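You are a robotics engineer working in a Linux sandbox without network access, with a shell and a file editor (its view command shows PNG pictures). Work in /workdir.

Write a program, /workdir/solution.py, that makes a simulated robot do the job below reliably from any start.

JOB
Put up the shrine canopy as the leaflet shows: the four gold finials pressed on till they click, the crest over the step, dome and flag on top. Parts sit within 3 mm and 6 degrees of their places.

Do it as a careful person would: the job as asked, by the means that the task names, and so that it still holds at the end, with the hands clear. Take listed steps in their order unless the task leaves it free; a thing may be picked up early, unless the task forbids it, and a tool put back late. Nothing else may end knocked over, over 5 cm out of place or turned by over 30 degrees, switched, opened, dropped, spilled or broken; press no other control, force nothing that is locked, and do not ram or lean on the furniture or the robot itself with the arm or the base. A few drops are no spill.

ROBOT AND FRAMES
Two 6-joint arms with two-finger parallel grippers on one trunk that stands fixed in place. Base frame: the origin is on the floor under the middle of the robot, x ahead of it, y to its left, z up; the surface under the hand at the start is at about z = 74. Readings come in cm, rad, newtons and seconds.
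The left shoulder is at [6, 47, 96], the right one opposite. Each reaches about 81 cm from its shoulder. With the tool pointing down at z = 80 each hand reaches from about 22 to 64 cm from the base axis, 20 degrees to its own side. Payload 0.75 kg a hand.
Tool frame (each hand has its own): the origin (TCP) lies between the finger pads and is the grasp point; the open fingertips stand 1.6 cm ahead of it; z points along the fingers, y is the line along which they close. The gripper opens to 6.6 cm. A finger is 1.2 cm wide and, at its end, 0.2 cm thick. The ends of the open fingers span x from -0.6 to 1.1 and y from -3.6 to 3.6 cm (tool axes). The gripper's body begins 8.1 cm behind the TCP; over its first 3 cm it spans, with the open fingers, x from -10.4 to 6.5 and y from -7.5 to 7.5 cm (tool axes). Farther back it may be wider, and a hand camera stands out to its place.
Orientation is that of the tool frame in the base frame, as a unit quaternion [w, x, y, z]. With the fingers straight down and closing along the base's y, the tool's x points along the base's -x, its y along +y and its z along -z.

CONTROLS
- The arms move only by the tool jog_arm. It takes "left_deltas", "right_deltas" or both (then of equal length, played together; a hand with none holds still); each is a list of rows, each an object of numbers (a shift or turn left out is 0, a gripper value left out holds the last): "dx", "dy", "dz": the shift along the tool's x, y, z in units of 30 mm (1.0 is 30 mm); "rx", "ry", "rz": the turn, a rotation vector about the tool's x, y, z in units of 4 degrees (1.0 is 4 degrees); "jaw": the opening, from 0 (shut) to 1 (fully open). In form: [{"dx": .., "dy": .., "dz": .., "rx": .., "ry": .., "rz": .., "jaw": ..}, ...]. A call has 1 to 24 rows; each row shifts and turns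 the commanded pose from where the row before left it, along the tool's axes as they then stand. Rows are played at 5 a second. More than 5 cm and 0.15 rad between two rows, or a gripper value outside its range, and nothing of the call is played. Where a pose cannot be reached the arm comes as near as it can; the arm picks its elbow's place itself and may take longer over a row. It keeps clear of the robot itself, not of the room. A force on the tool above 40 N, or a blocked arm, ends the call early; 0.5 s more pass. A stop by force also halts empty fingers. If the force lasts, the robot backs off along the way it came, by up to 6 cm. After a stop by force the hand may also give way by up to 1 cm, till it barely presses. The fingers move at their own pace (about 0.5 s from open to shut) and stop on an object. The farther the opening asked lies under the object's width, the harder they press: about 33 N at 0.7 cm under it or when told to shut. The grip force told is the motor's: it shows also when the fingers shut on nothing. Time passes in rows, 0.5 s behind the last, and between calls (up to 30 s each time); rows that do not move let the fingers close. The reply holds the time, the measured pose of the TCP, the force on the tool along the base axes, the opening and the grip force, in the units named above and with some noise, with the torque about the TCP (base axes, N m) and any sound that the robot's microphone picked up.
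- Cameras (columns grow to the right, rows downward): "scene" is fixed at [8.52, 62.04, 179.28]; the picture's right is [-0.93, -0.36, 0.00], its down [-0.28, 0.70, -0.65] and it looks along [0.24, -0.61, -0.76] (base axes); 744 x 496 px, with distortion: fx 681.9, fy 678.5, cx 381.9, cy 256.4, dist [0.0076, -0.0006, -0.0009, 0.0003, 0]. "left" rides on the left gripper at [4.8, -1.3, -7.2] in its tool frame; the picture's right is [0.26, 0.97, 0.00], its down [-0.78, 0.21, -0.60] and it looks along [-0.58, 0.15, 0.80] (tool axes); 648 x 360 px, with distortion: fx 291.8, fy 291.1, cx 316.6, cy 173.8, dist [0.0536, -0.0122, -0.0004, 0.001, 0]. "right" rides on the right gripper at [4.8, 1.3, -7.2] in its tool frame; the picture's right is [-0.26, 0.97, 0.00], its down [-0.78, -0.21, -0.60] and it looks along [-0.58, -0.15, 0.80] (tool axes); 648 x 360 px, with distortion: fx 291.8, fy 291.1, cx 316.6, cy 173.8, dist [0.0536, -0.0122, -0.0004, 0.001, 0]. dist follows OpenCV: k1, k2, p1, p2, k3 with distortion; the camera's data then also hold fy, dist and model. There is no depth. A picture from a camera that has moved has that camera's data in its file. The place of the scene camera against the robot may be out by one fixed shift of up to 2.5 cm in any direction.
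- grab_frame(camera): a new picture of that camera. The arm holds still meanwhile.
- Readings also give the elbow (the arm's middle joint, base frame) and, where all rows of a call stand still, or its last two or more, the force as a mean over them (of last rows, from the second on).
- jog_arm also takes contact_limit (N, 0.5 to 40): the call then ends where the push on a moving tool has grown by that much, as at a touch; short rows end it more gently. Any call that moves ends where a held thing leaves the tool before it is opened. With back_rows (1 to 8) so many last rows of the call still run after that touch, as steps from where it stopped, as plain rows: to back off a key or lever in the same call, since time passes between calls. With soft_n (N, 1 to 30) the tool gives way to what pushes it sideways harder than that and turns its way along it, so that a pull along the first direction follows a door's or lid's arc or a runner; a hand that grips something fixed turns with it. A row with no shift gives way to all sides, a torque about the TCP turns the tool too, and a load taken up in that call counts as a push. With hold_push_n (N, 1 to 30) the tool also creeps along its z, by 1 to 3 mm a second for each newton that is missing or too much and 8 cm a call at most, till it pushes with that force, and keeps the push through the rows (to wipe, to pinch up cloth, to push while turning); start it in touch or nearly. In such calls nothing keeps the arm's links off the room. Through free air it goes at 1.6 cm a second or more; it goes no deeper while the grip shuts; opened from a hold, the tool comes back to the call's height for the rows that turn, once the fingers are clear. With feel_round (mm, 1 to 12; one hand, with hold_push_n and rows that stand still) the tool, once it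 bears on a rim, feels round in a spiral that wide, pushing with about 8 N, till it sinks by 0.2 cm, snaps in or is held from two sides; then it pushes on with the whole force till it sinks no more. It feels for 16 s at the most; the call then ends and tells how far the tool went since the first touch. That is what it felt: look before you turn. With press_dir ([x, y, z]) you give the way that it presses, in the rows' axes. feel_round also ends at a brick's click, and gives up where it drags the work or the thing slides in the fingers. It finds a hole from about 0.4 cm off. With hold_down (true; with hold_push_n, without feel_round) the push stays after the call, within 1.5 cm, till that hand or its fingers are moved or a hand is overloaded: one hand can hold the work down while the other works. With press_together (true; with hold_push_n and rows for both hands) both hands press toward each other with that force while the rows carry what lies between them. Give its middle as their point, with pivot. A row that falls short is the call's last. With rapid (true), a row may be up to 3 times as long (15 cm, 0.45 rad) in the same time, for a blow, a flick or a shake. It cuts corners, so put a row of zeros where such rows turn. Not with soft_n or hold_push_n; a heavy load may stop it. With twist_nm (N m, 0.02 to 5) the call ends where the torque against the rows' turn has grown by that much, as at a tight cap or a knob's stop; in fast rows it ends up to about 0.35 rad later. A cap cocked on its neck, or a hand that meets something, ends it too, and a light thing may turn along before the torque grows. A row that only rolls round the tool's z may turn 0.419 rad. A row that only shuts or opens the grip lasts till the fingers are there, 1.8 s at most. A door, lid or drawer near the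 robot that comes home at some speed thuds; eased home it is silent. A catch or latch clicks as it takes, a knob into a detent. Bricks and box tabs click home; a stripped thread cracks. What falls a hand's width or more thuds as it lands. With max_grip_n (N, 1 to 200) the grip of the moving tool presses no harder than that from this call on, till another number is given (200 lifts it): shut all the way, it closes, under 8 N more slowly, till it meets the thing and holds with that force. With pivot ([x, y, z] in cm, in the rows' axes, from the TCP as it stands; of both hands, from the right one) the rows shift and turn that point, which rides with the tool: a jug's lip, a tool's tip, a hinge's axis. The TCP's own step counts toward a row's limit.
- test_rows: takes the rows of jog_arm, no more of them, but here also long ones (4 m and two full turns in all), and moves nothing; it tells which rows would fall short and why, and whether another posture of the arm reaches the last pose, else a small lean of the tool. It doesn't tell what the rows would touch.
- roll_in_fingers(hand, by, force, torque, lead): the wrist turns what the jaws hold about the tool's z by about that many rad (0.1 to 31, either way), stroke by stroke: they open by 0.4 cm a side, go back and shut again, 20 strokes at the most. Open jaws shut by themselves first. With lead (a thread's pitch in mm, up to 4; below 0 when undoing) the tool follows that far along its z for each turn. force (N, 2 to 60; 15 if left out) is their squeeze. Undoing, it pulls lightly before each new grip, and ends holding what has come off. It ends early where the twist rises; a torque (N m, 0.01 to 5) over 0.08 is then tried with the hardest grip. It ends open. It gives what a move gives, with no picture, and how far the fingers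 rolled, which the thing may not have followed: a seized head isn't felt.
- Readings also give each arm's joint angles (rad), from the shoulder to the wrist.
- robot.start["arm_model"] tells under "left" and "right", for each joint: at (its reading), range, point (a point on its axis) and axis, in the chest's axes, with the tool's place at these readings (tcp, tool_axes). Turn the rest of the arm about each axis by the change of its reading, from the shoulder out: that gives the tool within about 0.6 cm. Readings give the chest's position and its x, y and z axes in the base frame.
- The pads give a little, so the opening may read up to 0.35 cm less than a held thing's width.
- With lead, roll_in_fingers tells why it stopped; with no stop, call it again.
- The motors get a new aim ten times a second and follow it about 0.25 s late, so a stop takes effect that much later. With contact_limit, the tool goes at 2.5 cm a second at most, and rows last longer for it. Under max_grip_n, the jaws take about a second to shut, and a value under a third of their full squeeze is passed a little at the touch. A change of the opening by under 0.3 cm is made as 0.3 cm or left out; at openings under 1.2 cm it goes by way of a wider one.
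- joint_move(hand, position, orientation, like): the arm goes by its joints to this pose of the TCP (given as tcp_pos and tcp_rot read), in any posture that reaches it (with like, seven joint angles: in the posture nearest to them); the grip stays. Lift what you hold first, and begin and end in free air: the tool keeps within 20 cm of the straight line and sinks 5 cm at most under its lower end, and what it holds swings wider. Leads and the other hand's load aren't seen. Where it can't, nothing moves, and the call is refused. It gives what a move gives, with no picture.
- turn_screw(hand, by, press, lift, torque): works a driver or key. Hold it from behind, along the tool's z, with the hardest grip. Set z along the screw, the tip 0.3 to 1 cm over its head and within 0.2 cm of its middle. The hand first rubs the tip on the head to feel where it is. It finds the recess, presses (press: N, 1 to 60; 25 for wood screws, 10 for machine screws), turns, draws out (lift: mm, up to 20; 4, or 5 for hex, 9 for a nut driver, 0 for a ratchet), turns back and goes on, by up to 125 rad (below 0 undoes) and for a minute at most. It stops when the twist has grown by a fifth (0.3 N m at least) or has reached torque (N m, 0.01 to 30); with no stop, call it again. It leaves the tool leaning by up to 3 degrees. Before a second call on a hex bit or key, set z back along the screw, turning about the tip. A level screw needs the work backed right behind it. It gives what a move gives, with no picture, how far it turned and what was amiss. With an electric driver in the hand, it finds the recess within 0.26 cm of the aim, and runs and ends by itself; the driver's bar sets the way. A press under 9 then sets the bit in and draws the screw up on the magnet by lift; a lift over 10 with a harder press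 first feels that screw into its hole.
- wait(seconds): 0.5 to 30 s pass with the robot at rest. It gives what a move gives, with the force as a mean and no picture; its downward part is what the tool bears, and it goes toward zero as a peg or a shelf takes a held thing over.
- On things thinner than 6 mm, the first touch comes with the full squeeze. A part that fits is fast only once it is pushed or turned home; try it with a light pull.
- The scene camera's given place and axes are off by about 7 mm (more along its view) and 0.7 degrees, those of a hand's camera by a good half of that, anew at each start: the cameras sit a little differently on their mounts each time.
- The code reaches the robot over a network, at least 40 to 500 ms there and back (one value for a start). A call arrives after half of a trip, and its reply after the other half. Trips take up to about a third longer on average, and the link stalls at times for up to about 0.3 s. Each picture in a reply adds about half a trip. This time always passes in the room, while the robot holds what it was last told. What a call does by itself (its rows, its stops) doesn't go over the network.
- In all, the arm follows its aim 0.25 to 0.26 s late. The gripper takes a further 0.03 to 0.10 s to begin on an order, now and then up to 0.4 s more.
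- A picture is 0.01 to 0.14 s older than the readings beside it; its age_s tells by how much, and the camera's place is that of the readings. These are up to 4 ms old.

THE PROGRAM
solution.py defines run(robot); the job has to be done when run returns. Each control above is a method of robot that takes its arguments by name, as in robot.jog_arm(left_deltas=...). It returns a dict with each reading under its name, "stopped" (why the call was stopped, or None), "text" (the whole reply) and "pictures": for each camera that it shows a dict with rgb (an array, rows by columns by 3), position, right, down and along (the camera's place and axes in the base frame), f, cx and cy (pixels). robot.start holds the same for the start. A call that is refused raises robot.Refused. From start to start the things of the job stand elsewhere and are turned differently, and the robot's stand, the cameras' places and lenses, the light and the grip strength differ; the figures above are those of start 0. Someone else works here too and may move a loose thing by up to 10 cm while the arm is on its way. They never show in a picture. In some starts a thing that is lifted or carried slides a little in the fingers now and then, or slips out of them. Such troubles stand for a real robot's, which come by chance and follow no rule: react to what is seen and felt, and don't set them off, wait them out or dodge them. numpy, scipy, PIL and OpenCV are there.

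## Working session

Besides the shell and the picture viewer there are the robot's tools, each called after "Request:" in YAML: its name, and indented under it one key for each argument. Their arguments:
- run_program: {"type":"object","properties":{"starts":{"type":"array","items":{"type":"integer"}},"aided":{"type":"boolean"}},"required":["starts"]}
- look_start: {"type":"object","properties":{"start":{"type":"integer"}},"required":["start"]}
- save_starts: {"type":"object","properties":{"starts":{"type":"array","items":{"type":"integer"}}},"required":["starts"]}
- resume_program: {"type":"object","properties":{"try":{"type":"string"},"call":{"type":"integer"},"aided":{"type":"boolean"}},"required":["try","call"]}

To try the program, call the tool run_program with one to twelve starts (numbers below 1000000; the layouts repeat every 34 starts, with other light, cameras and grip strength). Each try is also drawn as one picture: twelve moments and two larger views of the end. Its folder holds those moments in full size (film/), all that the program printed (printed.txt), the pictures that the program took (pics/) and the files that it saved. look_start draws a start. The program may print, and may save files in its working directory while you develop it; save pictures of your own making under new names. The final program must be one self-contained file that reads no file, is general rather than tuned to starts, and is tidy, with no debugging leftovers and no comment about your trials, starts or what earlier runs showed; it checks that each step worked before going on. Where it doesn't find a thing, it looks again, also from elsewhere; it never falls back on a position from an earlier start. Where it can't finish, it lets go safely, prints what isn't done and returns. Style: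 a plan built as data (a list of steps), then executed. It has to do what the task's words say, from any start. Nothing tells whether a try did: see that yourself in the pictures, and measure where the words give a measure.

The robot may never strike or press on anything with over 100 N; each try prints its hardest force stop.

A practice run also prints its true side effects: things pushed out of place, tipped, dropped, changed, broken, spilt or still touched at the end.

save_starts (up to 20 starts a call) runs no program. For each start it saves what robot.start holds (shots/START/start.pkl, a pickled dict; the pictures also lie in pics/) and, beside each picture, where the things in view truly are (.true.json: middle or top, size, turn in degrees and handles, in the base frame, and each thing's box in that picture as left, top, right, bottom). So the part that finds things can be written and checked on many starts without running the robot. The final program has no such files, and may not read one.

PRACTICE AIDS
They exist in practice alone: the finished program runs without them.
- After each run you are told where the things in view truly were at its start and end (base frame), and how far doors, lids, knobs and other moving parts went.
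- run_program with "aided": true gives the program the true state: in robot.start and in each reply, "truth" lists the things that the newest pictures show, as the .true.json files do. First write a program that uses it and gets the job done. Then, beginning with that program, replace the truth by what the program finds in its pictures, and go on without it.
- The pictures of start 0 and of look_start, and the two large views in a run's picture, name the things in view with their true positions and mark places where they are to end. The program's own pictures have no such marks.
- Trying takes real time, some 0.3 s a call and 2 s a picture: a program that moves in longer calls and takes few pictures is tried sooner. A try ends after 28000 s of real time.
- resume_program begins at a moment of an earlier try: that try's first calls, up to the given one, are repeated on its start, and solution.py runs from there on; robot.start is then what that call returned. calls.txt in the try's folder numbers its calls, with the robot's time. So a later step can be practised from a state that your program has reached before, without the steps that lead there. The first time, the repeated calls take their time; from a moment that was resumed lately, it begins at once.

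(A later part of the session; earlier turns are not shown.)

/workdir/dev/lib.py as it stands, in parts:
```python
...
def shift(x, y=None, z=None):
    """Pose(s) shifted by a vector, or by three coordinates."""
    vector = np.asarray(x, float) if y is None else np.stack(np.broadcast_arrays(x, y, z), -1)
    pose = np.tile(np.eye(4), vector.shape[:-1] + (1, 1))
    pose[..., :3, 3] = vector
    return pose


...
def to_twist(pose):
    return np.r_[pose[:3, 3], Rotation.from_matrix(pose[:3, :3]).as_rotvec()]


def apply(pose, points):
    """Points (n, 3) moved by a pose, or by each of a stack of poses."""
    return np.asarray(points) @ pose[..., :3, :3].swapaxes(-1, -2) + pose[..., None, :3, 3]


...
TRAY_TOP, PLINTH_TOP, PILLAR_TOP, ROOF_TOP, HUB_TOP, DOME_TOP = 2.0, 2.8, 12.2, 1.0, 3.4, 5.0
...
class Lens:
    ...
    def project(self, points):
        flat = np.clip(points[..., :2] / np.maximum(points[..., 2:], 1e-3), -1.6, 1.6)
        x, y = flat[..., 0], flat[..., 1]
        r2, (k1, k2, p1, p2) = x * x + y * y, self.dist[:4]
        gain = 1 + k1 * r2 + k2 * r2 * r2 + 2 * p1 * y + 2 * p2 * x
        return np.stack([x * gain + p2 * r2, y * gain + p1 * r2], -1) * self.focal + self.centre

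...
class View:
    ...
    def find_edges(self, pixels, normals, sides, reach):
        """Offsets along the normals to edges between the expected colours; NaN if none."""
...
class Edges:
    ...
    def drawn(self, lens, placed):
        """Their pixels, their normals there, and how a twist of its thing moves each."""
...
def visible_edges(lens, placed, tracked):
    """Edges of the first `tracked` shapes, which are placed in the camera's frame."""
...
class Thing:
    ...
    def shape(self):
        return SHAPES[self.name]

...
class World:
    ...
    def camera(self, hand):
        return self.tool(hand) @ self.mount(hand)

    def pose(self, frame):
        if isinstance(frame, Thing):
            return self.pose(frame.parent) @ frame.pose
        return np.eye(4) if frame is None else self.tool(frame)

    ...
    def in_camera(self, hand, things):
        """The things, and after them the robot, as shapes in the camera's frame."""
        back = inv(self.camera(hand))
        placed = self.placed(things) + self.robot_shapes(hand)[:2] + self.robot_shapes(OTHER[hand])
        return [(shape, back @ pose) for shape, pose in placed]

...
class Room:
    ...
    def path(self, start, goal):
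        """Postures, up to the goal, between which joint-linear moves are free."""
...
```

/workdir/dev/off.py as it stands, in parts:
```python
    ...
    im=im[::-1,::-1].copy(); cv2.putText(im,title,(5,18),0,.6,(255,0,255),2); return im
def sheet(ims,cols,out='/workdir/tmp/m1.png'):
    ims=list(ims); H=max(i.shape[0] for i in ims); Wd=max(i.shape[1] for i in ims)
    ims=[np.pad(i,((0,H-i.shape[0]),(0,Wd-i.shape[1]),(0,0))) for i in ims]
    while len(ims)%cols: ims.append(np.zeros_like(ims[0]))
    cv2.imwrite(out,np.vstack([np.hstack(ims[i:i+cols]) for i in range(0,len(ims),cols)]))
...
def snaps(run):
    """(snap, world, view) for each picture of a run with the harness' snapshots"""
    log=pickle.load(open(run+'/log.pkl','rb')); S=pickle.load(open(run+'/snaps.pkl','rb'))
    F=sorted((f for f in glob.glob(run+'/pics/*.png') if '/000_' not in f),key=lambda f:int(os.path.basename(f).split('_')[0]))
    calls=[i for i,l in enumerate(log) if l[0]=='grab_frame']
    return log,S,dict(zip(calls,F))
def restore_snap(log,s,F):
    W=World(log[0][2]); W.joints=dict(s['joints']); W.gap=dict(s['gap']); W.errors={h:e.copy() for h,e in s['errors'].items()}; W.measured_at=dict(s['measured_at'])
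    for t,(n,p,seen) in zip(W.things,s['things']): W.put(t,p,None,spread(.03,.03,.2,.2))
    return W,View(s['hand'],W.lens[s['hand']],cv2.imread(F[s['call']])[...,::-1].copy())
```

```bash
cd /workdir && python3 dev/sum.py 030 2>&1 | cut -c1-260; cat dev/last.py dev/tr.py dev/st.py
```

```text
## 030_start12 1356 END t 1676.1 cpu 264 bad,flagyaw ([], -1.0)
    316 the railing is not where it was | return_tray draw_tray draw reach_for insist @ put the tray back
   1147 the flag does not sit in its place | fit bring @ flag
## 030_start15 914 END t 1184.4 cpu 198 bad,flagyaw (['crest[0.3 0.  0. ]'], 1.0)
    104 the dome is not where it was | clear_way bring fetch take pick reach_for insist @ get the dome out of the way
## 030_start16 906 END t 1383.2 cpu 210 bad,flagyaw ([], 2.0)
## 030_start17 977 END t 1398.0 cpu 189 bad,flagyaw ([], 0.0)
    298 the railing is not where it was | run lower measure insist @ left railing
## 030_start19 911 END t 1054.2 cpu 182 bad,flagyaw ([], 0.0)
    272 the railing is not where it was | run approach watch measure insist @ left railing
## 030_start2 942 END t 1326.4 cpu 204 bad,flagyaw (['railing[-0.5 -0.1  1.4]'], -1.0)
    137 the screen is not where it was | fetch take pick reach_for @ back screen
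    238 the railing is not where it was | fetch take pick reach_for insist @ right railing
## 030_start20 905 END t 1299.0 cpu 206 bad,flagyaw ([], -2.0)
    836 the flag does not sit in its place | fit bring @ flag
## 030_start23 1635 END t 2281.8 cpu 253 bad,flagyaw ([], 1.0)
    215 the screen is not where it was | fetch take pick reach_for @ back screen
    579 TEXT joint_move stopped (left hand): the force on the tool passed its limit at 40 N (the readings are from after the stop); the commanded pose is now the measured on @ back left pillar
    579 stopped (left hand): the force on the tool passed its limit at 40 N (the readings are from after the stop); the commanded pose is now the measured one | fetch take p @ back left pillar
   1055 the flag is not where it was | fetch hand_over reach_for insist @ flag
   1289 found no grasp in which the flag can be seated | fetch @ flag
   1563 the flag is not where it was | run approach watch measure insist @ flag
## 030_start24 994 END t 1191.0 cpu 234 bad,flagyaw ([], -1.0)
    548 the plinth is not where it was | run enter measure insist @ roof
    842 TEXT jog_arm stopped in row 9 (right hand): the held thing left the tool; the commanded pose is now the measured one @ dome
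    842 stopped in row 9 (right hand): the held thing left the tool; the commanded pose is now the measured one | fetch take pick lift glide play call @ dome
## 030_start31 954 END t 1063.4 cpu 197 bad,flagyaw ([], -3.0)
## 030_start32 1169 END t 1214.7 cpu 246 bad,flagyaw (['pillar[ 24.5 -12.8  -0.8]', 'pillar[ 24.5 -24.6  -0.8]', 'pillar[  9.7 -12.8  -0.8]', 'pillar[  9.7 -24.6  -0.8]', 'finial[ 23.    1.6 -14. ]', 'finial[ 23.  -10.2 -14. ]', 'finial[  8.2   1.6 -14. ]', 'f
    172 TEXT jog_arm stopped in row 1 (right hand): the force on the tool passed its limit at 40 N (the readings are from after the stop); the commanded pose is now the meas @ draw the plinth within reach
    174 the plinth is not where it was | draw_plinth draw grip @ draw the plinth within reach
    197 TEXT jog_arm stopped in row 1 (right hand): the force on the tool passed its limit at 40 N (the readings are from after the stop); the commanded pose is now the meas @ draw the plinth within reach
    199 the plinth is not where it was | draw_plinth draw grip @ draw the plinth within reach
    223 TEXT jog_arm stopped in row 1 (right hand): the force on the tool passed its limit at 40 N (the readings are from after the stop); the commanded pose is now the meas @ draw the plinth within reach
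    225 the plinth is not where it was | draw_plinth draw grip @ draw the plinth within reach
    272 the right arm cannot follow a straight line there | draw_plinth draw glide @ draw the plinth within reach
    483 the screen does not go in | run @ back screen
## 030_start8 1001 END t 1358.3 cpu 197 bad,flagyaw ([], 0.0)
    187 the screen is not where it was | fetch take pick reach_for @ back screen
"""last.py run [calls or negative indexes...]: overlays of pictures of a run"""
import sys; sys.path.insert(0,'/workdir/dev')
from off import *
run=sorted(glob.glob('/workdir/runs/'+sys.argv[1]+'*'))[0]
log,S,F=snaps(run); ims=[]; sc=float(os.environ.get('SC',1.5))
for k in map(int,sys.argv[2:]):
    s=S[k] if k<0 else min(S,key=lambda s:abs(s['call']-k))
    W,v=restore_snap(log,s,F); ims.append(overlay(W,v,sc=sc,robot=bool(os.environ.get('ROBOT')),things=[t for t in W.things if not t.lost],title=str(s['call'])+v.hand))
sheet(ims,int(os.environ.get('COLS',2)))
"""tr.py run name from to: model against truth for a thing"""
import sys; sys.path.insert(0,'/workdir/dev')
from st import *
run=sorted(glob.glob('/workdir/runs/'+sys.argv[1]+'*'))[0]; name=sys.argv[2]; a,b=int(sys.argv[3]),int(sys.argv[4])
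log,S,F=snaps(run); SS={s['call']:s for s in S}
for c in range(a,min(b+1,len(log))):
    n,k,rep=log[c]
    if c in SS:
        s=SS[c]; T=[t for t in rep.get('truth') or [] if name in t['name']]
        cs=SHAPES[name].corners; mid=(cs.min(0)+cs.max(0))/2
        M=[(apply(p,[mid])[0],p,seen) for nn,p,seen in s['things'] if nn==name]
        if len(sys.argv)>5: M=[M[int(sys.argv[5])]]
        m,p,seen=M[0]
        t=min(T,key=lambda t:norm(t['centre']-m)) if T else None
        print(c,'look',s['hand'][0],'model',m,int(round(57.3*lean_of(p))),seen,'true',t and (t['centre'],t['tilt'],t['yaw']))
    elif 'refused' in rep: pass
    elif n!='wait':
        h=k.get('hand') or [x for x in HANDS if x+'_deltas' in k][0]
        rows=k.get(h+'_deltas',[]); jaw=[r['jaw'] for r in rows if 'jaw' in r]
        print(c,n[:5],h[0],'jaw%.2f'%(6.6*jaw[0]) if jaw else '',rep[h+'_tcp_pos'],rep[h+'_finger_gap'],rep[h+'_contact_force'],lib.tail(rep)[:60])
"""load(run, file) -> a Builder in the state of a dump"""
import sys; sys.path.insert(0,'/workdir/dev')
from off import *
import lib
def load(run,f):
    run=sorted(glob.glob('/workdir/runs/'+run+'*'))[0]; log=pickle.load(open(run+'/log.pkl','rb'))
    class R: start=log[0][2]
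    B=Builder(R); undump(B,run+'/'+f+'.pkl'); return B,B.world,log
def truth_at(log,call,name):
    for n,k,rep in log[call::-1]:
        T=[t for t in rep.get('truth') or [] if name in t['name']]
        if T: return [(t['centre'],t['tilt'],t['yaw']) for t in T]
```

```bash
cd /workdir && awk '/== flag/{f=1} f' runs/030_start12/log.txt | grep -v ' close ' | cut -c1-230 | head -90
```

```text
1062 == flag t 1285.8 cpu 190
1062 flag right 543 cost 9.8 100.0 [0.   1.28 0.42]
1077 REFUSED joint_move it found no way there; nothing moved
1115    tip [-0.11  0.01  2.91] rot [ 0.48 -0.63 -0.86] [-9.4, 11.3, -1.8] 45/47 30/40 0/0 62/74 [([42.9, -10.8, 103.7], 1)]
1118    tip [-0.03  0.12  1.1 ] rot [-0.01  0.13  0.04] [4.1, -3.0, 6.0] 44/46 24/29 0/0 67/74 [([43.1, -10.9, 101.8], 2)]
1124    tip [-0.1  -0.03  0.01] rot [-0.41  1.74 -0.04] [5.5, -5.6, 8.8] 46/49 21/30 0/0 54/58 [([43.0, -11.0, 100.7], 4)]
1127    tip [ 0.05 -0.02 -0.04] rot [-0.5   2.22 -0.14] [6.4, -5.3, 5.9] 43/44 12/32 0/0 49/59 [([43.0, -11.1, 100.1], 5)]
1130    tip [-0.01  0.01 -1.  ] rot [-0.53  2.53 -0.23] [4.4, -3.4, 4.0] 41/44 16/19 2/2 51/56 [([43.0, -11.1, 99.6], 5)]
1133    tip [-0.18  0.06 -1.43] rot [0.46 3.31 0.57] [16.5, -16.9, 1.5] 43/46 19/23 5/5 53/54 [([43.0, -11.0, 99.4], 2)]
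1138    seated [ 0.07  0.01  0.   -0.03 -0.92 -0.16] 53/57 25/32 [([43.0, -10.9, 99.4], 0)]
1147    confirm flag [None, True, True]
1147 !! TROUBLE the flag does not sit in its place | fit bring
1147 flag right 316 cost 1.3 15.0 [ 0.13 -0.    4.88]
1166    tip [0.06 0.02 2.82] rot [ 0.3   0.08 -0.59] [-8.4, -6.9, -5.1] 35/47 43/51 48/62 33/37 [([42.9, -11.0, 103.7], 1)]
1169    tip [0.03 0.02 0.62] rot [-0.15 -0.35 -0.36] [17.5, 16.8, 6.3] 30/40 50/60 55/61 34/38 [([43.0, -10.9, 101.5], 1)]
1174    tip [-0.07  0.06 -0.29] rot [-0.14 -0.51 -1.24] [13.7, 11.9, 6.7] 31/40 46/58 52/61 32/35 [([43.0, -10.8, 100.6], 1)]
1177    tip [-0.11  0.05 -0.37] rot [-0.11  0.4  -1.78] [14.8, 14.1, 6.3] 37/44 47/56 50/59 31/34 [([43.0, -10.8, 100.5], 1)]
1180    tip [-0.07  0.08 -0.92] rot [ 0.25  0.46 -0.34] [9.9, 8.9, 5.4] 36/40 43/51 52/56 31/34 [([43.1, -10.9, 100.0], 1)]
1183    tip [-0.09  0.1  -1.11] rot [ 0.5   0.43 -0.16] [2.2, 2.6, 6.0] 36/43 45/52 50/56 27/35 [([43.1, -10.8, 99.8], 1)]
1186    tip [-0.1   0.07 -1.43] rot [ 0.16  0.32 -0.13] [-3.0, -4.4, 3.5] 38/44 32/38 53/60 35/37 [([43.1, -10.8, 99.5], 1)]
1191    seated [-0.02  0.06 -0.03 -0.19  1.16 -0.45] 54/64 44/61 [([43.1, -10.9, 99.4], 0)]
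1202    confirm flag [None, True, True]
1202 !! TROUBLE the flag does not sit in its place | fit bring
1202 flag right 316 cost 1.4 15.0 [ 0.13 -0.    4.88]
1222    tip [ 0.08 -0.03  3.01] rot [0.5  0.24 2.33] [10.7, 9.0, 4.5] 38/53 34/46 55/69 35/36 [([43.1, -11.1, 103.9], 1)]
1225    tip [0.04 0.09 1.15] rot [0.11 0.15 0.5 ] [16.8, 14.5, 6.2] 31/43 37/45 50/68 34/37 [([43.2, -11.0, 102.0], 1)]
1231    tip [ 0.02  0.1  -0.49] rot [ 0.42 -0.29  0.79] [15.8, 13.7, 5.7] 32/40 45/47 46/53 30/35 [([43.1, -11.0, 100.4], 1)]
1234    tip [-0.02  0.01 -1.43] rot [ 0.35 -0.07  0.84] [16.3, 13.1, 4.4] 40/45 31/34 40/46 33/37 [([43.1, -11.0, 99.4], 1)]
1239    seated [-0.01 -0.01 -0.02 -0.16  1.02  0.4 ] 52/57 50/59 [([43.1, -11.0, 99.4], 0)]
1250    confirm flag [None, True, True]
1250 !! TROUBLE the flag does not sit in its place | fit bring
1250 flag right 316 cost 1.4 15.0 [ 0.13 -0.    4.88]
1270    tip [0.   0.05 2.94] rot [ 0.35 -0.42 -0.33] [-6.9, -6.4, -3.3] 32/44 41/49 51/68 35/36 [([43.1, -10.9, 103.8], 1)]
1273    tip [-0.06  0.15  1.23] rot [-0.05 -0.09 -0.1 ] [16.8, 15.9, 7.9] 28/38 48/54 50/65 34/36 [([43.2, -10.9, 102.1], 0)]
1278    tip [-0.06  0.01 -0.66] rot [-0.17 -0.23 -1.06] [15.0, 13.4, 5.3] 36/40 44/53 48/58 33/35 [([43.1, -10.9, 100.2], 0)]
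1281    tip [-0.02  0.06 -1.39] rot [-0.02 -0.95 -0.69] [13.3, 11.9, 3.1] 25/32 30/39 49/56 31/35 [([43.1, -10.9, 99.5], 0)]
1286    seated [-0.05  0.02 -0.02 -0.03  1.03 -1.02] 43/52 52/65 [([43.1, -10.9, 99.4], 0)]
1297    confirm flag [None, True, True]
1297 !! TROUBLE the flag does not sit in its place | fit bring
1297 flag right 316 cost 1.4 15.0 [ 0.13 -0.    4.88]
1317    tip [0.06 0.   3.07] rot [ 0.27 -0.19 -0.38] [-5.8, -5.5, -3.1] 36/46 39/49 50/64 34/37 [([43.0, -11.0, 103.9], 1)]
1320    tip [ 0.07 -0.05  1.26] rot [-0.06  0.04 -0.2 ] [17.2, 14.6, 7.4] 30/41 42/49 58/67 35/38 [([43.0, -11.0, 102.1], 0)]
1326    tip [-0.1  -0.04 -0.49] rot [-0.42  0.87 -1.54] [2.4, 1.3, 5.1] 39/43 49/58 49/53 31/34 [([43.0, -10.9, 100.4], 1)]
1329    tip [-0.02  0.06 -1.43] rot [-0.09 -0.22 -0.55] [2.7, 2.1, 5.3] 36/43 32/39 49/62 34/36 [([43.1, -10.9, 99.5], 1)]
1334    seated [ 0.01 -0.01 -0.01 -0.2   1.48 -1.45] 50/63 43/63 [([43.0, -11.0, 99.4], 0)]
1342    confirm flag [True, True]
1342 == look the shrine over t 1647.7 cpu 262
1354    final crest [ 0.05  0.01 -0.   -0.32  0.39 -0.18]
1354    final flag [ 0.03  0.   -0.02 -0.07  0.97 -1.45]
1356 END t 1676.1 cpu 264
```

```bash
cd /workdir && python3 dev/tr.py 030_start12 flag 1134 1150 | grep look; python3 dev/tr.py 030_start12 flag 1188 1203 | grep look; cat > tmp/f1.py <<'E'
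import sys; sys.path.insert(0,'/workdir/dev')
from st import *
run=sorted(glob.glob('/workdir/runs/'+sys.argv[1]+'*'))[0]
log,S,F=snaps(run)
for s in S:
    if int(sys.argv[2])<=s['call']<=int(sys.argv[3]):
        P={n:(p,seen) for n,p,seen in s['things']}
        d=inv(P['dome'][0]@shift(0,0,DOME_TOP))@P['flag'][0]; e=inv(P['roof'][0]@shift(0,0,HUB_TOP))@P['dome'][0]
        print(s['call'],s['hand'],'flag/dome',to_twist(d)*(1,1,1,57,57,57),P['flag'][1],'dome/roof',to_twist(e)*(1,1,1,57,57,57),P['dome'][1])
E
python3 tmp/f1.py 030_start12 1134 1345;  python3 tmp/f1.py 030_start20 820 900
```

```text
1137 look l model [ 42.9  -11.56  99.55] 1 (53, 57) true ([43.0, -10.9, 99.4], 0, -92.0)
1138 look r model [ 42.9  -11.58  99.53] 1 (25, 32) true ([43.0, -10.9, 99.4], 0, -92.0)
1143 look r model [ 42.92 -11.53  99.5 ] 1 (46, 65) true ([43.0, -10.9, 99.4], 0, -92.0)
1146 look r model [ 42.93 -11.52  99.5 ] 1 (71, 94) true ([43.0, -10.9, 99.4], 0, -92.0)
1147 look r model [ 42.96 -11.5   99.5 ] 4 (71, 86) true ([43.0, -10.9, 99.4], 0, -92.0)
1190 look r model [ 42.95 -11.63  99.48] 2 (54, 64) true ([43.1, -10.9, 99.4], 0, -91.0)
1191 look l model [ 42.96 -11.62  99.47] 2 (44, 61) true ([43.1, -10.9, 99.4], 0, -91.0)
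1198 look r model [ 42.96 -11.59  99.46] 1 (32, 44) true ([43.1, -10.9, 99.4], 0, -91.0)
1201 look r model [ 42.96 -11.57  99.47] 1 (37, 53) true ([43.1, -10.9, 99.4], 0, -91.0)
1202 look r model [ 43.02 -11.54  99.51] 3 (53, 55) true ([43.1, -10.9, 99.4], 0, -91.0)
1137 left flag/dome [ 0.07  0.01  0.01  0.1  -1.4  -0.23] (53, 57) dome/roof [-0.07  0.05  0.04  0.33  0.26 -0.35] (0, 0)
1138 right flag/dome [ 0.07  0.01  0.   -0.03 -0.92 -0.16] (25, 32) dome/roof [-0.08  0.05  0.04  0.33  0.29 -0.36] (54, 58)
1143 right flag/dome [ 0.01  0.02 -0.02 -0.17 -0.41 -0.1 ] (46, 65) dome/roof [-0.08  0.06  0.04  0.39  0.29 -0.37] (51, 66)
1146 right flag/dome [ 0.02  0.03 -0.02 -0.11 -0.56  0.08] (71, 94) dome/roof [-0.07  0.06  0.04  0.4   0.23 -0.45] (56, 78)
1147 right flag/dome [ 0.04  0.08 -0.05  2.65 -1.59  4.6 ] (71, 86) dome/roof [-0.07  0.06  0.04  0.47  0.19 -0.68] (47, 79)
1152 right flag/dome [ 0.04  0.08 -0.07  1.05 -1.    4.25] (24, 54) dome/roof [-0.07  0.06  0.04  0.45  0.23 -0.59] (44, 48)
1154 right flag/dome [ 0.04  0.07 -0.07  0.83 -0.92  3.76] (23, 60) dome/roof [-0.07  0.05  0.04  0.43  0.26 -0.47] (44, 50)
1158 right flag/dome [-0.19  0.19  4.2   0.82  0.43  0.96] (36, 49) dome/roof [-0.07  0.06  0.05  0.45  0.27 -0.38] (49, 62)
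1161 right flag/dome [ 0.03  0.02  4.26  0.27  0.14 -0.32] (36, 47) dome/roof [-0.07  0.06  0.05  0.45  0.29 -0.31] (47, 63)
1165 right flag/dome [ 0.08  0.01  4.25  0.21  0.07 -0.62] (35, 47) dome/roof [-0.07  0.05  0.05  0.44  0.3  -0.25] (48, 62)
1166 left flag/dome [ 0.07  0.01  4.22  0.3   0.08 -0.59] (43, 51) dome/roof [-0.07  0.05  0.05  0.41  0.28 -0.26] (33, 37)
1168 right flag/dome [ 0.01  0.03  2.03 -0.21 -0.36 -0.27] (30, 40) dome/roof [-0.07  0.05  0.05  0.4   0.3  -0.21] (55, 61)
1169 left flag/dome [ 0.02  0.02  2.02 -0.15 -0.35 -0.36] (50, 60) dome/roof [-0.07  0.05  0.05  0.36  0.29 -0.19] (34, 38)
1173 right flag/dome [-0.11  0.08  1.1  -0.23 -0.18 -1.07] (31, 40) dome/roof [-0.07  0.05  0.05  0.35  0.3  -0.13] (52, 61)
1174 left flag/dome [-0.08  0.07  1.11 -0.14 -0.51 -1.23] (46, 58) dome/roof [-0.07  0.05  0.05  0.33  0.29 -0.15] (32, 35)
1176 right flag/dome [-0.15  0.06  0.98 -0.09  0.78 -1.64] (37, 44) dome/roof [-0.07  0.05  0.05  0.32  0.3  -0.1 ] (50, 59)
1177 left flag/dome [-0.1   0.05  1.03 -0.11  0.4  -1.77] (47, 56) dome/roof [-0.07  0.05  0.05  0.3   0.29 -0.11] (31, 34)
1179 right flag/dome [-0.08  0.08  0.46  0.22  0.61 -0.2 ] (36, 40) dome/roof [-0.07  0.05  0.05  0.3   0.3  -0.08] (52, 56)
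1180 left flag/dome [-0.06  0.08  0.48  0.24  0.45 -0.34] (43, 51) dome/roof [-0.07  0.04  0.05  0.28  0.29 -0.1 ] (31, 34)
1182 right flag/dome [-0.1   0.09  0.28  0.52  0.54 -0.05] (36, 43) dome/roof [-0.07  0.04  0.05  0.26  0.29 -0.06] (50, 56)
1183 left flag/dome [-0.08  0.09  0.29  0.5   0.43 -0.16] (45, 52) dome/roof [-0.07  0.04  0.06  0.24  0.28 -0.1 ] (27, 35)
1185 right flag/dome [-0.1   0.06 -0.04  0.17  0.38  0.08] (38, 44) dome/roof [-0.07  0.04  0.06  0.24  0.29 -0.07] (53, 60)
1186 left flag/dome [-0.09  0.06 -0.03  0.16  0.32 -0.13] (32, 38) dome/roof [-0.07  0.04  0.06  0.23  0.28 -0.01] (35, 37)
1190 right flag/dome [-0.02  0.05 -0.01 -0.11  1.35 -0.18] (54, 64) dome/roof [-0.07  0.04  0.06  0.22  0.29  0.02] (47, 48)
1191 left flag/dome [-0.02  0.06 -0.03 -0.19  1.16 -0.45] (44, 61) dome/roof [-0.07  0.04  0.06  0.21  0.29  0.09] (35, 37)
1198 right flag/dome [-0.03  0.06 -0.04 -0.14  1.02 -0.46] (32, 44) dome/roof [-0.07  0.04  0.06  0.22  0.29  0.09] (49, 72)
1201 right flag/dome [-0.02  0.06 -0.04 -0.16  0.78 -0.43] (37, 53) dome/roof [-0.06  0.04  0.06  0.22  0.27  0.11] (54, 73)
1202 right flag/dome [ 0.02  0.1  -0.06  2.36 -1.25  5.1 ] (53, 55) dome/roof [-0.06  0.04  0.06  0.23  0.25  0.02] (49, 75)
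1207 right flag/dome [ 0.01  0.08 -0.06  1.09 -0.71  4.18] (34, 59) dome/roof [-0.06  0.04  0.06  0.22  0.27  0.03] (47, 48)
1210 right flag/dome [ 0.01  0.08 -0.06  0.91 -0.55  3.61] (32, 62) dome/roof [-0.06  0.04  0.06  0.23  0.27  0.05] (49, 52)
1214 right flag/dome [-0.03  0.02  4.22  0.31 -1.22  7.56] (35, 52) dome/roof [-0.06  0.04  0.06  0.23  0.27  0.04] (54, 71)
1217 right flag/dome [ 0.05  0.    4.32  0.16 -0.21  1.54] (38, 52) dome/roof [-0.06  0.04  0.06  0.23  0.27  0.01] (49, 66)
1221 right flag/dome [ 0.1  -0.06  4.44  0.43  0.22  2.16] (38, 53) dome/roof [-0.06  0.04  0.06  0.23  0.28 -0.01] (55, 69)
1222 left flag/dome [ 0.09 -0.05  4.41  0.5   0.24  2.32] (34, 46) dome/roof [-0.06  0.04  0.06  0.22  0.27  0.05] (35, 36)
1224 right flag/dome [0.02 0.09 2.52 0.05 0.05 0.49] (31, 43) dome/roof [-0.06  0.04  0.06  0.22  0.27  0.02] (50, 68)
1225 left flag/dome [0.04 0.09 2.55 0.11 0.15 0.49] (37, 45) dome/roof [-0.06  0.04  0.06  0.21  0.27  0.08] (34, 37)
1230 right flag/dome [-0.03  0.1   0.87  0.37 -0.14  0.88] (32, 40) dome/roof [-0.06  0.04  0.06  0.21  0.27  0.07] (46, 53)
1231 left flag/dome [ 0.02  0.09  0.9   0.42 -0.29  0.79] (45, 47) dome/roof [-0.06  0.04  0.06  0.2   0.27  0.12] (30, 35)
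1233 right flag/dome [-0.08  0.01 -0.1   0.22  0.14  1.05] (40, 45) dome/roof [-0.06  0.04  0.06  0.2   0.26  0.11] (40, 46)
1234 left flag/dome [-0.02 -0.   -0.03  0.35 -0.06  0.83] (31, 34) dome/roof [-0.06  0.04  0.06  0.19  0.26  0.15] (33, 37)
1238 right flag/dome [-0.03  0.   -0.05 -0.11  1.12  0.73] (52, 57) dome/roof [-0.06  0.04  0.06  0.19  0.27  0.15] (44, 47)
1239 left flag/dome [-0.01 -0.01 -0.02 -0.16  1.02  0.4 ] (50, 59) dome/roof [-0.06  0.04  0.06  0.18  0.27  0.2 ] (33, 36)
1246 right flag/dome [ 0.01 -0.   -0.02 -0.12  0.94  0.35] (34, 43) dome/roof [-0.06  0.04  0.06  0.19  0.28  0.19] (42, 68)
1249 right flag/dome [ 0.02 -0.   -0.02 -0.19  0.69  0.34] (43, 57) dome/roof [-0.05  0.04  0.06  0.18  0.27  0.2 ] (56, 76)
1250 right flag/dome [ 0.07  0.04 -0.06  2.06 -1.36  5.04] (50, 53) dome/roof [-0.05  0.04  0.07  0.18  0.26  0.18] (53, 77)
1255 right flag/dome [ 0.08  0.04 -0.08  0.83 -0.86  4.26] (32, 53) dome/roof [-0.05  0.04  0.07  0.18  0.26  0.18] (45, 51)
1257 right flag/dome [ 0.07  0.03 -0.08  0.57 -0.69  3.87] (34, 62) dome/roof [-0.05  0.05  0.07  0.18  0.27  0.2 ] (43, 53)
1262 right flag/dome [-0.05  0.01  4.23  0.54  0.45  2.55] (31, 41) dome/roof [-0.05  0.05  0.07  0.18  0.28  0.2 ] (52, 66)
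1265 right flag/dome [ 0.08  0.02  4.39  0.26 -0.36 -0.33] (33, 49) dome/roof [-0.05  0.05  0.07  0.18  0.28  0.18] (50, 68)
1269 right flag/dome [ 0.02  0.03  4.4   0.34 -0.43 -0.34] (32, 44) dome/roof [-0.05  0.05  0.07  0.18  0.28  0.16] (51, 68)
1270 left flag/dome [-0.01  0.04  4.34  0.35 -0.42 -0.33] (41, 49) dome/roof [-0.05  0.05  0.07  0.17  0.28  0.21] (35, 36)
1272 right flag/dome [-0.06  0.14  2.64 -0.08 -0.08  0.01] (28, 38) dome/roof [-0.05  0.05  0.07  0.18  0.28  0.21] (50, 65)
1273 left flag/dome [-0.06  0.15  2.63 -0.05 -0.09 -0.1 ] (48, 54) dome/roof [-0.05  0.04  0.07  0.17  0.28  0.26] (34, 36)
1277 right flag/dome [-0.11  0.01  0.71 -0.2   0.74 -0.83] (36, 40) dome/roof [-0.05  0.05  0.07  0.17  0.28  0.27] (48, 58)
1278 left flag/dome [-0.06  0.01  0.74 -0.17 -0.22 -1.05] (44, 53) dome/roof [-0.05  0.04  0.07  0.16  0.28  0.31] (33, 35)
1280 right flag/dome [-0.06  0.05  0.01 -0.11 -0.54 -0.48] (25, 32) dome/roof [-0.05  0.05  0.07  0.16  0.27  0.33] (49, 56)
1281 left flag/dome [-0.04  0.06  0.01 -0.02 -0.95 -0.68] (30, 39) dome/roof [-0.05  0.04  0.07  0.15  0.27  0.36] (31, 35)
1285 right flag/dome [-0.07  0.02 -0.    0.08  1.41 -0.73] (43, 52) dome/roof [-0.05  0.04  0.07  0.16  0.27  0.36] (44, 49)
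1286 left flag/dome [-0.05  0.02 -0.02 -0.03  1.03 -1.02] (52, 65) dome/roof [-0.05  0.04  0.07  0.15  0.27  0.4 ] (33, 36)
1293 right flag/dome [-0.06  0.03 -0.02  0.01  1.03 -1.04] (35, 47) dome/roof [-0.05  0.04  0.07  0.16  0.28  0.39] (52, 75)
1296 right flag/dome [-0.05  0.04 -0.03 -0.02  0.76 -1.01] (40, 57) dome/roof [-0.05  0.05  0.07  0.15  0.27  0.39] (57, 74)
1297 right flag/dome [-0.02  0.07 -0.07  2.28 -1.38  4.47] (51, 56) dome/roof [-0.05  0.05  0.07  0.15  0.26  0.36] (56, 75)
1302 right flag/dome [-0.02  0.07 -0.08  0.83 -0.74  3.68] (35, 53) dome/roof [-0.05  0.05  0.07  0.15  0.27  0.34] (44, 50)
1304 right flag/dome [-0.03  0.06 -0.08  0.68 -0.58  3.27] (34, 59) dome/roof [-0.05  0.05  0.07  0.15  0.27  0.35] (46, 50)
1309 right flag/dome [-0.13  0.03  4.41  0.68  0.41  0.21] (37, 48) dome/roof [-0.05  0.05  0.07  0.15  0.27  0.34] (45, 63)
1312 right flag/dome [ 0.05 -0.06  4.46  0.13 -0.19 -0.31] (36, 49) dome/roof [-0.05  0.05  0.07  0.16  0.28  0.33] (47, 62)
1316 right flag/dome [ 0.07 -0.01  4.49  0.21 -0.2  -0.4 ] (36, 46) dome/roof [-0.05  0.05  0.07  0.16  0.28  0.32] (50, 64)
1317 left flag/dome [ 0.06 -0.    4.47  0.27 -0.19 -0.38] (39, 49) dome/roof [-0.05  0.05  0.07  0.15  0.28  0.32] (34, 37)
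1319 right flag/dome [ 0.07 -0.05  2.65 -0.05  0.06 -0.1 ] (30, 41) dome/roof [-0.05  0.05  0.07  0.15  0.28  0.32] (58, 67)
1320 left flag/dome [ 0.08 -0.05  2.66 -0.05  0.04 -0.2 ] (42, 49) dome/roof [-0.05  0.04  0.07  0.15  0.28  0.32] (35, 38)
1325 right flag/dome [-0.11 -0.02  0.88 -0.39  1.03 -1.41] (39, 43) dome/roof [-0.05  0.05  0.07  0.15  0.28  0.32] (49, 53)
1326 left flag/dome [-0.07 -0.03  0.91 -0.42  0.86 -1.53] (49, 58) dome/roof [-0.05  0.04  0.07  0.14  0.27  0.3 ] (31, 34)
1328 right flag/dome [-0.04  0.06 -0.04 -0.16 -0.22 -0.4 ] (36, 43) dome/roof [-0.04  0.04  0.07  0.14  0.27  0.31] (49, 62)
1329 left flag/dome [-0.02  0.06 -0.03 -0.09 -0.22 -0.55] (32, 39) dome/roof [-0.04  0.04  0.07  0.13  0.27  0.31] (34, 36)
1333 right flag/dome [-0.02 -0.01 -0.06 -0.17  1.55 -1.13] (50, 63) dome/roof [-0.04  0.04  0.07  0.13  0.27  0.31] (44, 51)
1334 left flag/dome [ 0.01 -0.01 -0.01 -0.2   1.48 -1.45] (43, 63) dome/roof [-0.04  0.04  0.07  0.13  0.26  0.31] (25, 34)
1341 right flag/dome [ 0.03 -0.   -0.01 -0.12  1.25 -1.5 ] (35, 47) dome/roof [-0.04  0.04  0.07  0.13  0.27  0.31] (43, 74)
1342 right flag/dome [ 0.03 -0.   -0.01 -0.08  1.15 -1.52] (34, 47) dome/roof [-0.04  0.04  0.07  0.14  0.27  0.31] (40, 68)
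823 left flag/dome [-0.03  0.04 -0.05 -0.58 -0.08  2.18] (22, 48) dome/roof [-0.06  0.07  0.03  0.66  0.27 -0.66] (2, 2)
824 right flag/dome [-0.05  0.06 -0.05 -0.43 -0.01  2.22] (54, 66) dome/roof [-0.06  0.07  0.03  0.68  0.28 -0.65] (32, 58)
829 right flag/dome [-0.05  0.07 -0.04 -0.37 -0.03  2.4 ] (49, 63) dome/roof [-0.06  0.07  0.03  0.68  0.27 -0.71] (51, 72)
832 right flag/dome [-0.04  0.08 -0.05 -0.38 -0.19  2.42] (57, 68) dome/roof [-0.06  0.07  0.03  0.69  0.26 -0.75] (61, 75)
833 right flag/dome [-0.02  0.16 -0.08  1.42 -0.82  5.05] (51, 62) dome/roof [-0.06  0.07  0.03  0.75  0.26 -0.87] (61, 75)
836 right flag/dome [-0.01  0.19 -0.12  2.34 -0.94  7.27] (71, 85) dome/roof [-0.06  0.08  0.03  0.74  0.25 -1.2 ] (54, 80)
841 right flag/dome [-0.01  0.14 -0.11  1.86 -0.86  7.25] (28, 58) dome/roof [-0.07  0.07  0.03  0.72  0.25 -1.23] (21, 27)
845 right flag/dome [-0.01  0.13 -0.11  1.58 -0.85  6.71] (28, 61) dome/roof [-0.06  0.07  0.04  0.7   0.27 -1.21] (37, 41)
849 right flag/dome [-0.16  0.03  4.09  1.41 -1.42  3.41] (38, 53) dome/roof [-0.06  0.07  0.04  0.7   0.27 -1.21] (0, 0)
852 right flag/dome [-0.05  0.07  4.34  0.14 -0.03 -0.25] (43, 53) dome/roof [-0.06  0.07  0.04  0.7   0.27 -1.21] (0, 0)
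855 right flag/dome [-0.    0.08  4.42  0.17  0.07 -0.39] (38, 54) dome/roof [-0.06  0.07  0.04  0.7   0.27 -1.21] (0, 0)
856 left flag/dome [ 0.13  0.06  4.59  0.34  0.04 -0.51] (33, 45) dome/roof [-0.07  0.07  0.03  0.65  0.23 -1.22] (46, 57)
858 right flag/dome [-0.03  0.22  3.    0.36  0.32 -0.43] (35, 51) dome/roof [-0.07  0.07  0.03  0.64  0.22 -1.2 ] (15, 17)
859 left flag/dome [ 0.01  0.22  3.05  0.44  0.39 -0.42] (46, 47) dome/roof [-0.06  0.06  0.03  0.6   0.17 -1.22] (52, 59)
863 right flag/dome [-0.17  0.03  1.08  0.64  1.78 -0.88] (31, 44) dome/roof [-0.07  0.06  0.03  0.6   0.17 -1.19] (29, 39)
864 left flag/dome [-0.09  0.03  1.16  0.7   2.   -0.94] (35, 37) dome/roof [-0.06  0.06  0.03  0.56  0.14 -1.17] (45, 47)
866 right flag/dome [-0.03 -0.    0.71  0.51  2.63 -1.37] (28, 41) dome/roof [-0.06  0.06  0.03  0.55  0.14 -1.1 ] (26, 32)
867 left flag/dome [ 0.02  0.    0.76  0.55  2.65 -1.42] (32, 32) dome/roof [-0.06  0.06  0.03  0.52  0.11 -1.07] (37, 44)
869 right flag/dome [ 0.05  0.04 -0.03  0.15  0.17 -0.56] (29, 42) dome/roof [-0.06  0.06  0.03  0.53  0.13 -1.08] (31, 45)
870 left flag/dome [ 0.07  0.05 -0.02  0.22 -0.08 -0.52] (31, 33) dome/roof [-0.06  0.06  0.03  0.5   0.1  -1.08] (36, 41)
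874 right flag/dome [ 0.02  0.   -0.04 -0.86  1.55  0.48] (43, 62) dome/roof [-0.06  0.06  0.03  0.5   0.1  -1.08] (29, 34)
875 left flag/dome [ 0.04  0.02 -0.03 -0.79  1.32  0.07] (60, 68) dome/roof [-0.06  0.06  0.03  0.48  0.08 -1.08] (37, 42)
880 right flag/dome [ 0.04  0.02 -0.03 -0.71  1.09  0.1 ] (30, 47) dome/roof [-0.06  0.06  0.03  0.49  0.08 -1.14] (37, 43)
883 right flag/dome [  0.06   0.06  -0.03  -0.28   0.96 -25.38] (35, 59) dome/roof [-0.06  0.06  0.03  0.49  0.09 -1.13] (23, 35)
886 right flag/dome [ 0.08  0.08 -0.07 -0.1   0.39  3.48] (26, 34) dome/roof [-0.05  0.06  0.03  0.49  0.1  -1.14] (50, 67)
889 right flag/dome [ 0.09  0.07 -0.07  0.23 -0.24  1.51] (16, 27) dome/roof [-0.05  0.06  0.03  0.49  0.09 -1.17] (36, 41)
895 left flag/dome [ 0.1   0.09 -0.08  0.36 -0.56  1.45] (51, 60) dome/roof [-0.05  0.06  0.03  0.48  0.09 -1.16] (51, 73)
```

```bash
cd /workdir && cat dev/off.py; cat > tmp/z1.py <<'E'
"""zoom on a thing in pictures: z1.py run name calls..."""
import sys; sys.path.insert(0,'/workdir/dev')
from off import *
run=sorted(glob.glob('/workdir/runs/'+sys.argv[1]+'*'))[0]; name=sys.argv[2]
log,S,F=snaps(run); ims=[]
ix=int(os.environ.get('IX',0)); R=int(os.environ.get('R',60))
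for k in map(int,sys.argv[3:]):
    s=min(S,key=lambda s:abs(s['call']-k))
    W,v=restore_snap(log,s,F); t=[t for t in W.things if t.name==name][ix]
    P=apply(inv(W.camera(v.hand))@W.pose(t),t.shape.corners); px=v.lens.project(P); c=(px.min(0)+px.max(0))/2; r=max(25,(px.max(0)-px.min(0)).max()/2+10)
    sc=200/r
    M=np.array([[sc,0,200-sc*c[0]],[0,sc,200-sc*c[1]]])
    im=cv2.warpAffine(np.clip(v.image,0,255).astype(np.uint8),M,(400,400),flags=cv2.INTER_CUBIC)
    raw=im.copy()
    things=[t]+[u for u in W.things if u is not t and not u.lost]
    placed=W.in_camera(v.hand,things); e=visible_edges(v.lens,placed,1); p,n,m=e.drawn(v.lens,placed)
    off=v.find_edges(p,n,e.sides,np.full(len(p),2.5)) if len(p) else []
    for q,o in zip(p,off): cv2.circle(im,tuple(int(x) for x in M@np.r_[q,1]),2,(0,255,0) if abs(o)<1.2 else (255,0,255),-1)
    cv2.putText(im,'%d %s'%(s['call'],v.hand),(4,14),0,0.5,(255,255,255),1)
    ims.append(im)
    if os.environ.get('RAW'): ims.append(raw)
while len(ims)%4: ims.append(0*ims[0])
cv2.imwrite('/workdir/tmp/m1.png',np.vstack([np.hstack(ims[i:i+4]) for i in range(0,len(ims),4)])[...,::-1])
E
python3 tmp/z1.py 030_start12 flag 1143 1146 1147 1152 1198 1201 1202 1341
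```

```text
"""offline helpers (not part of the solution)"""
import sys,pickle,glob,os,time; sys.path.insert(0,'/workdir/dev')
from lib import *
np.set_printoptions(precision=2,suppress=True,linewidth=200)
def add_truth(W,truth,sig=1.):
    t={}
    for x in truth: t.setdefault(x['name'],x)
    P=lambda x,dy,z:shift(x['centre'][0],x['centre'][1],z)@turn(2,x['yaw']*DEG)@shift(0,dy,0)
    s=spread(.3*sig,.03,.1,1.*sig); put=lambda n,p,s=s:W.put(W.named(n),p,None,s)
    put('plinth',P(t['canopy plinth'],.9,74)); put('parts tray',P(t['back screen'],-11,74)); put('roof tray',P(t['canopy roof'],-5,74))
    d=t.get('dome')
    if d and d['tilt']<5: put('dome',P(d,0,d['foot_top_z'][0]+1.2))
    d=t.get('saffron flag')
    if d and d['tilt']>80: put('flag',P(d,0,d['centre'][2]+.08)@turn(0,d['tilt']*DEG)@shift(-1.35,0,-2.05),spread(.4,.1,5,5))
def pics(run):
    log=pickle.load(open(run+'/log.pkl','rb')); F=sorted((f for f in glob.glob(run+'/pics/*.png') if '/000_' not in f),key=lambda f:int(os.path.basename(f).split('_')[0])); last=log[0][2]; i=0
    for n,k,rep,*c in log:
        if 'left_tcp_pos' in rep: last=rep
        if n=='grab_frame': yield os.path.basename(F[i])[:-4],k['camera'],last,rep['pictures'][k['camera']]; i+=1
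def view_of(W,h,rep,pic):
    W.read(rep); W.joints[h]=W.refine(h,W.joints[h],camera_pose(pic)@inv(W.lens[h].mount))
    return View(h,W.lens[h],pic['rgb'])
def overlay(W,v,sc=2,robot=False,things=None,title=''):
    things=W.things if things is None else things
    placed=W.in_camera(v.hand,things); im=cv2.resize(np.clip(v.image,0,255).astype(np.uint8)[...,::-1],None,fx=sc,fy=sc,interpolation=cv2.INTER_CUBIC)
    px=lambda p:tuple(np.round(((p+.5)*sc-.5)*16).astype(int))
    if things:
        e=visible_edges(v.lens,placed,len(things))
        if len(e.owners):
            poses=np.array([p for _,p in placed]); rot=poses[e.owners,:3,:3]
            P=np.einsum('nij,nj->ni',rot,e.points)+poses[e.owners,:3,3]; n=edge_normals(v.lens,P,np.einsum('nij,nj->ni',rot,e.tangents)); u=v.lens.project(P)
            o=v.find_edges(u,n,e.sides,np.full(len(u),2.5))
            for a,b in zip(u,o): cv2.circle(im,px(a),int(8*sc),(255,0,255) if not np.isfinite(b) else (255,255,0) if abs(b)<.6 else (255,0,0),-1,cv2.LINE_AA,4)
    if robot:
        for s,p in placed[len(things):]:
            for q in s.pieces:
                P=apply(p,np.vstack([q.lower,q.upper])); k=len(q.lower)
                for i,j in [(i,(i+1)%k) for i in range(k)]+[(k+i,k+(i+1)%k) for i in range(k)]+[(i,k+i) for i in range(k)]:
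                    L=P[i]+np.linspace(0,1,12)[:,None]*(P[j]-P[i]); L=L[L[:,2]>.8]
                    if len(L)>1: cv2.polylines(im,[((v.lens.project(L)+.5)*sc).astype(np.int32)],False,(0,255,0),1)
    im=im[::-1,::-1].copy(); cv2.putText(im,title,(5,18),0,.6,(255,0,255),2); return im
def sheet(ims,cols,out='/workdir/tmp/m1.png'):
    ims=list(ims); H=max(i.shape[0] for i in ims); Wd=max(i.shape[1] for i in ims)
    ims=[np.pad(i,((0,H-i.shape[0]),(0,Wd-i.shape[1]),(0,0))) for i in ims]
    while len(ims)%cols: ims.append(np.zeros_like(ims[0]))
    cv2.imwrite(out,np.vstack([np.hstack(ims[i:i+cols]) for i in range(0,len(ims),cols)]))
def cal18(W):
    W.errors['left'][0]=np.radians([-.2,.5,-.5,-.4,2.2,-2.9]); W.errors['right'][0]=np.radians([.4,.6,-1.1,-1.3,1.5,2.2])
    W.errors['left'][1]=np.r_[-.36,.3,.45,np.radians([-.28,-.05,.17])]; W.errors['right'][1]=np.r_[-.02,-.2,-.44,np.radians([-.22,-.31,-.12])]
    for k in(0,18): W.cov[k:k+12,k:k+12]*=.05
def errs(W): return ' | '.join('%s %s %s'%(np.degrees(e[0]).round(1),e[1,:3].round(2),np.degrees(e[1,3:]).round(1)) for e in W.errors.values())
def snaps(run):
    """(snap, world, view) for each picture of a run with the harness' snapshots"""
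    log=pickle.load(open(run+'/log.pkl','rb')); S=pickle.load(open(run+'/snaps.pkl','rb'))
    F=sorted((f for f in glob.glob(run+'/pics/*.png') if '/000_' not in f),key=lambda f:int(os.path.basename(f).split('_')[0]))
    calls=[i for i,l in enumerate(log) if l[0]=='grab_frame']
    return log,S,dict(zip(calls,F))
def restore_snap(log,s,F):
    W=World(log[0][2]); W.joints=dict(s['joints']); W.gap=dict(s['gap']); W.errors={h:e.copy() for h,e in s['errors'].items()}; W.measured_at=dict(s['measured_at'])
    for t,(n,p,seen) in zip(W.things,s['things']): W.put(t,p,None,spread(.03,.03,.2,.2))
    return W,View(s['hand'],W.lens[s['hand']],cv2.imread(F[s['call']])[...,::-1].copy())
```

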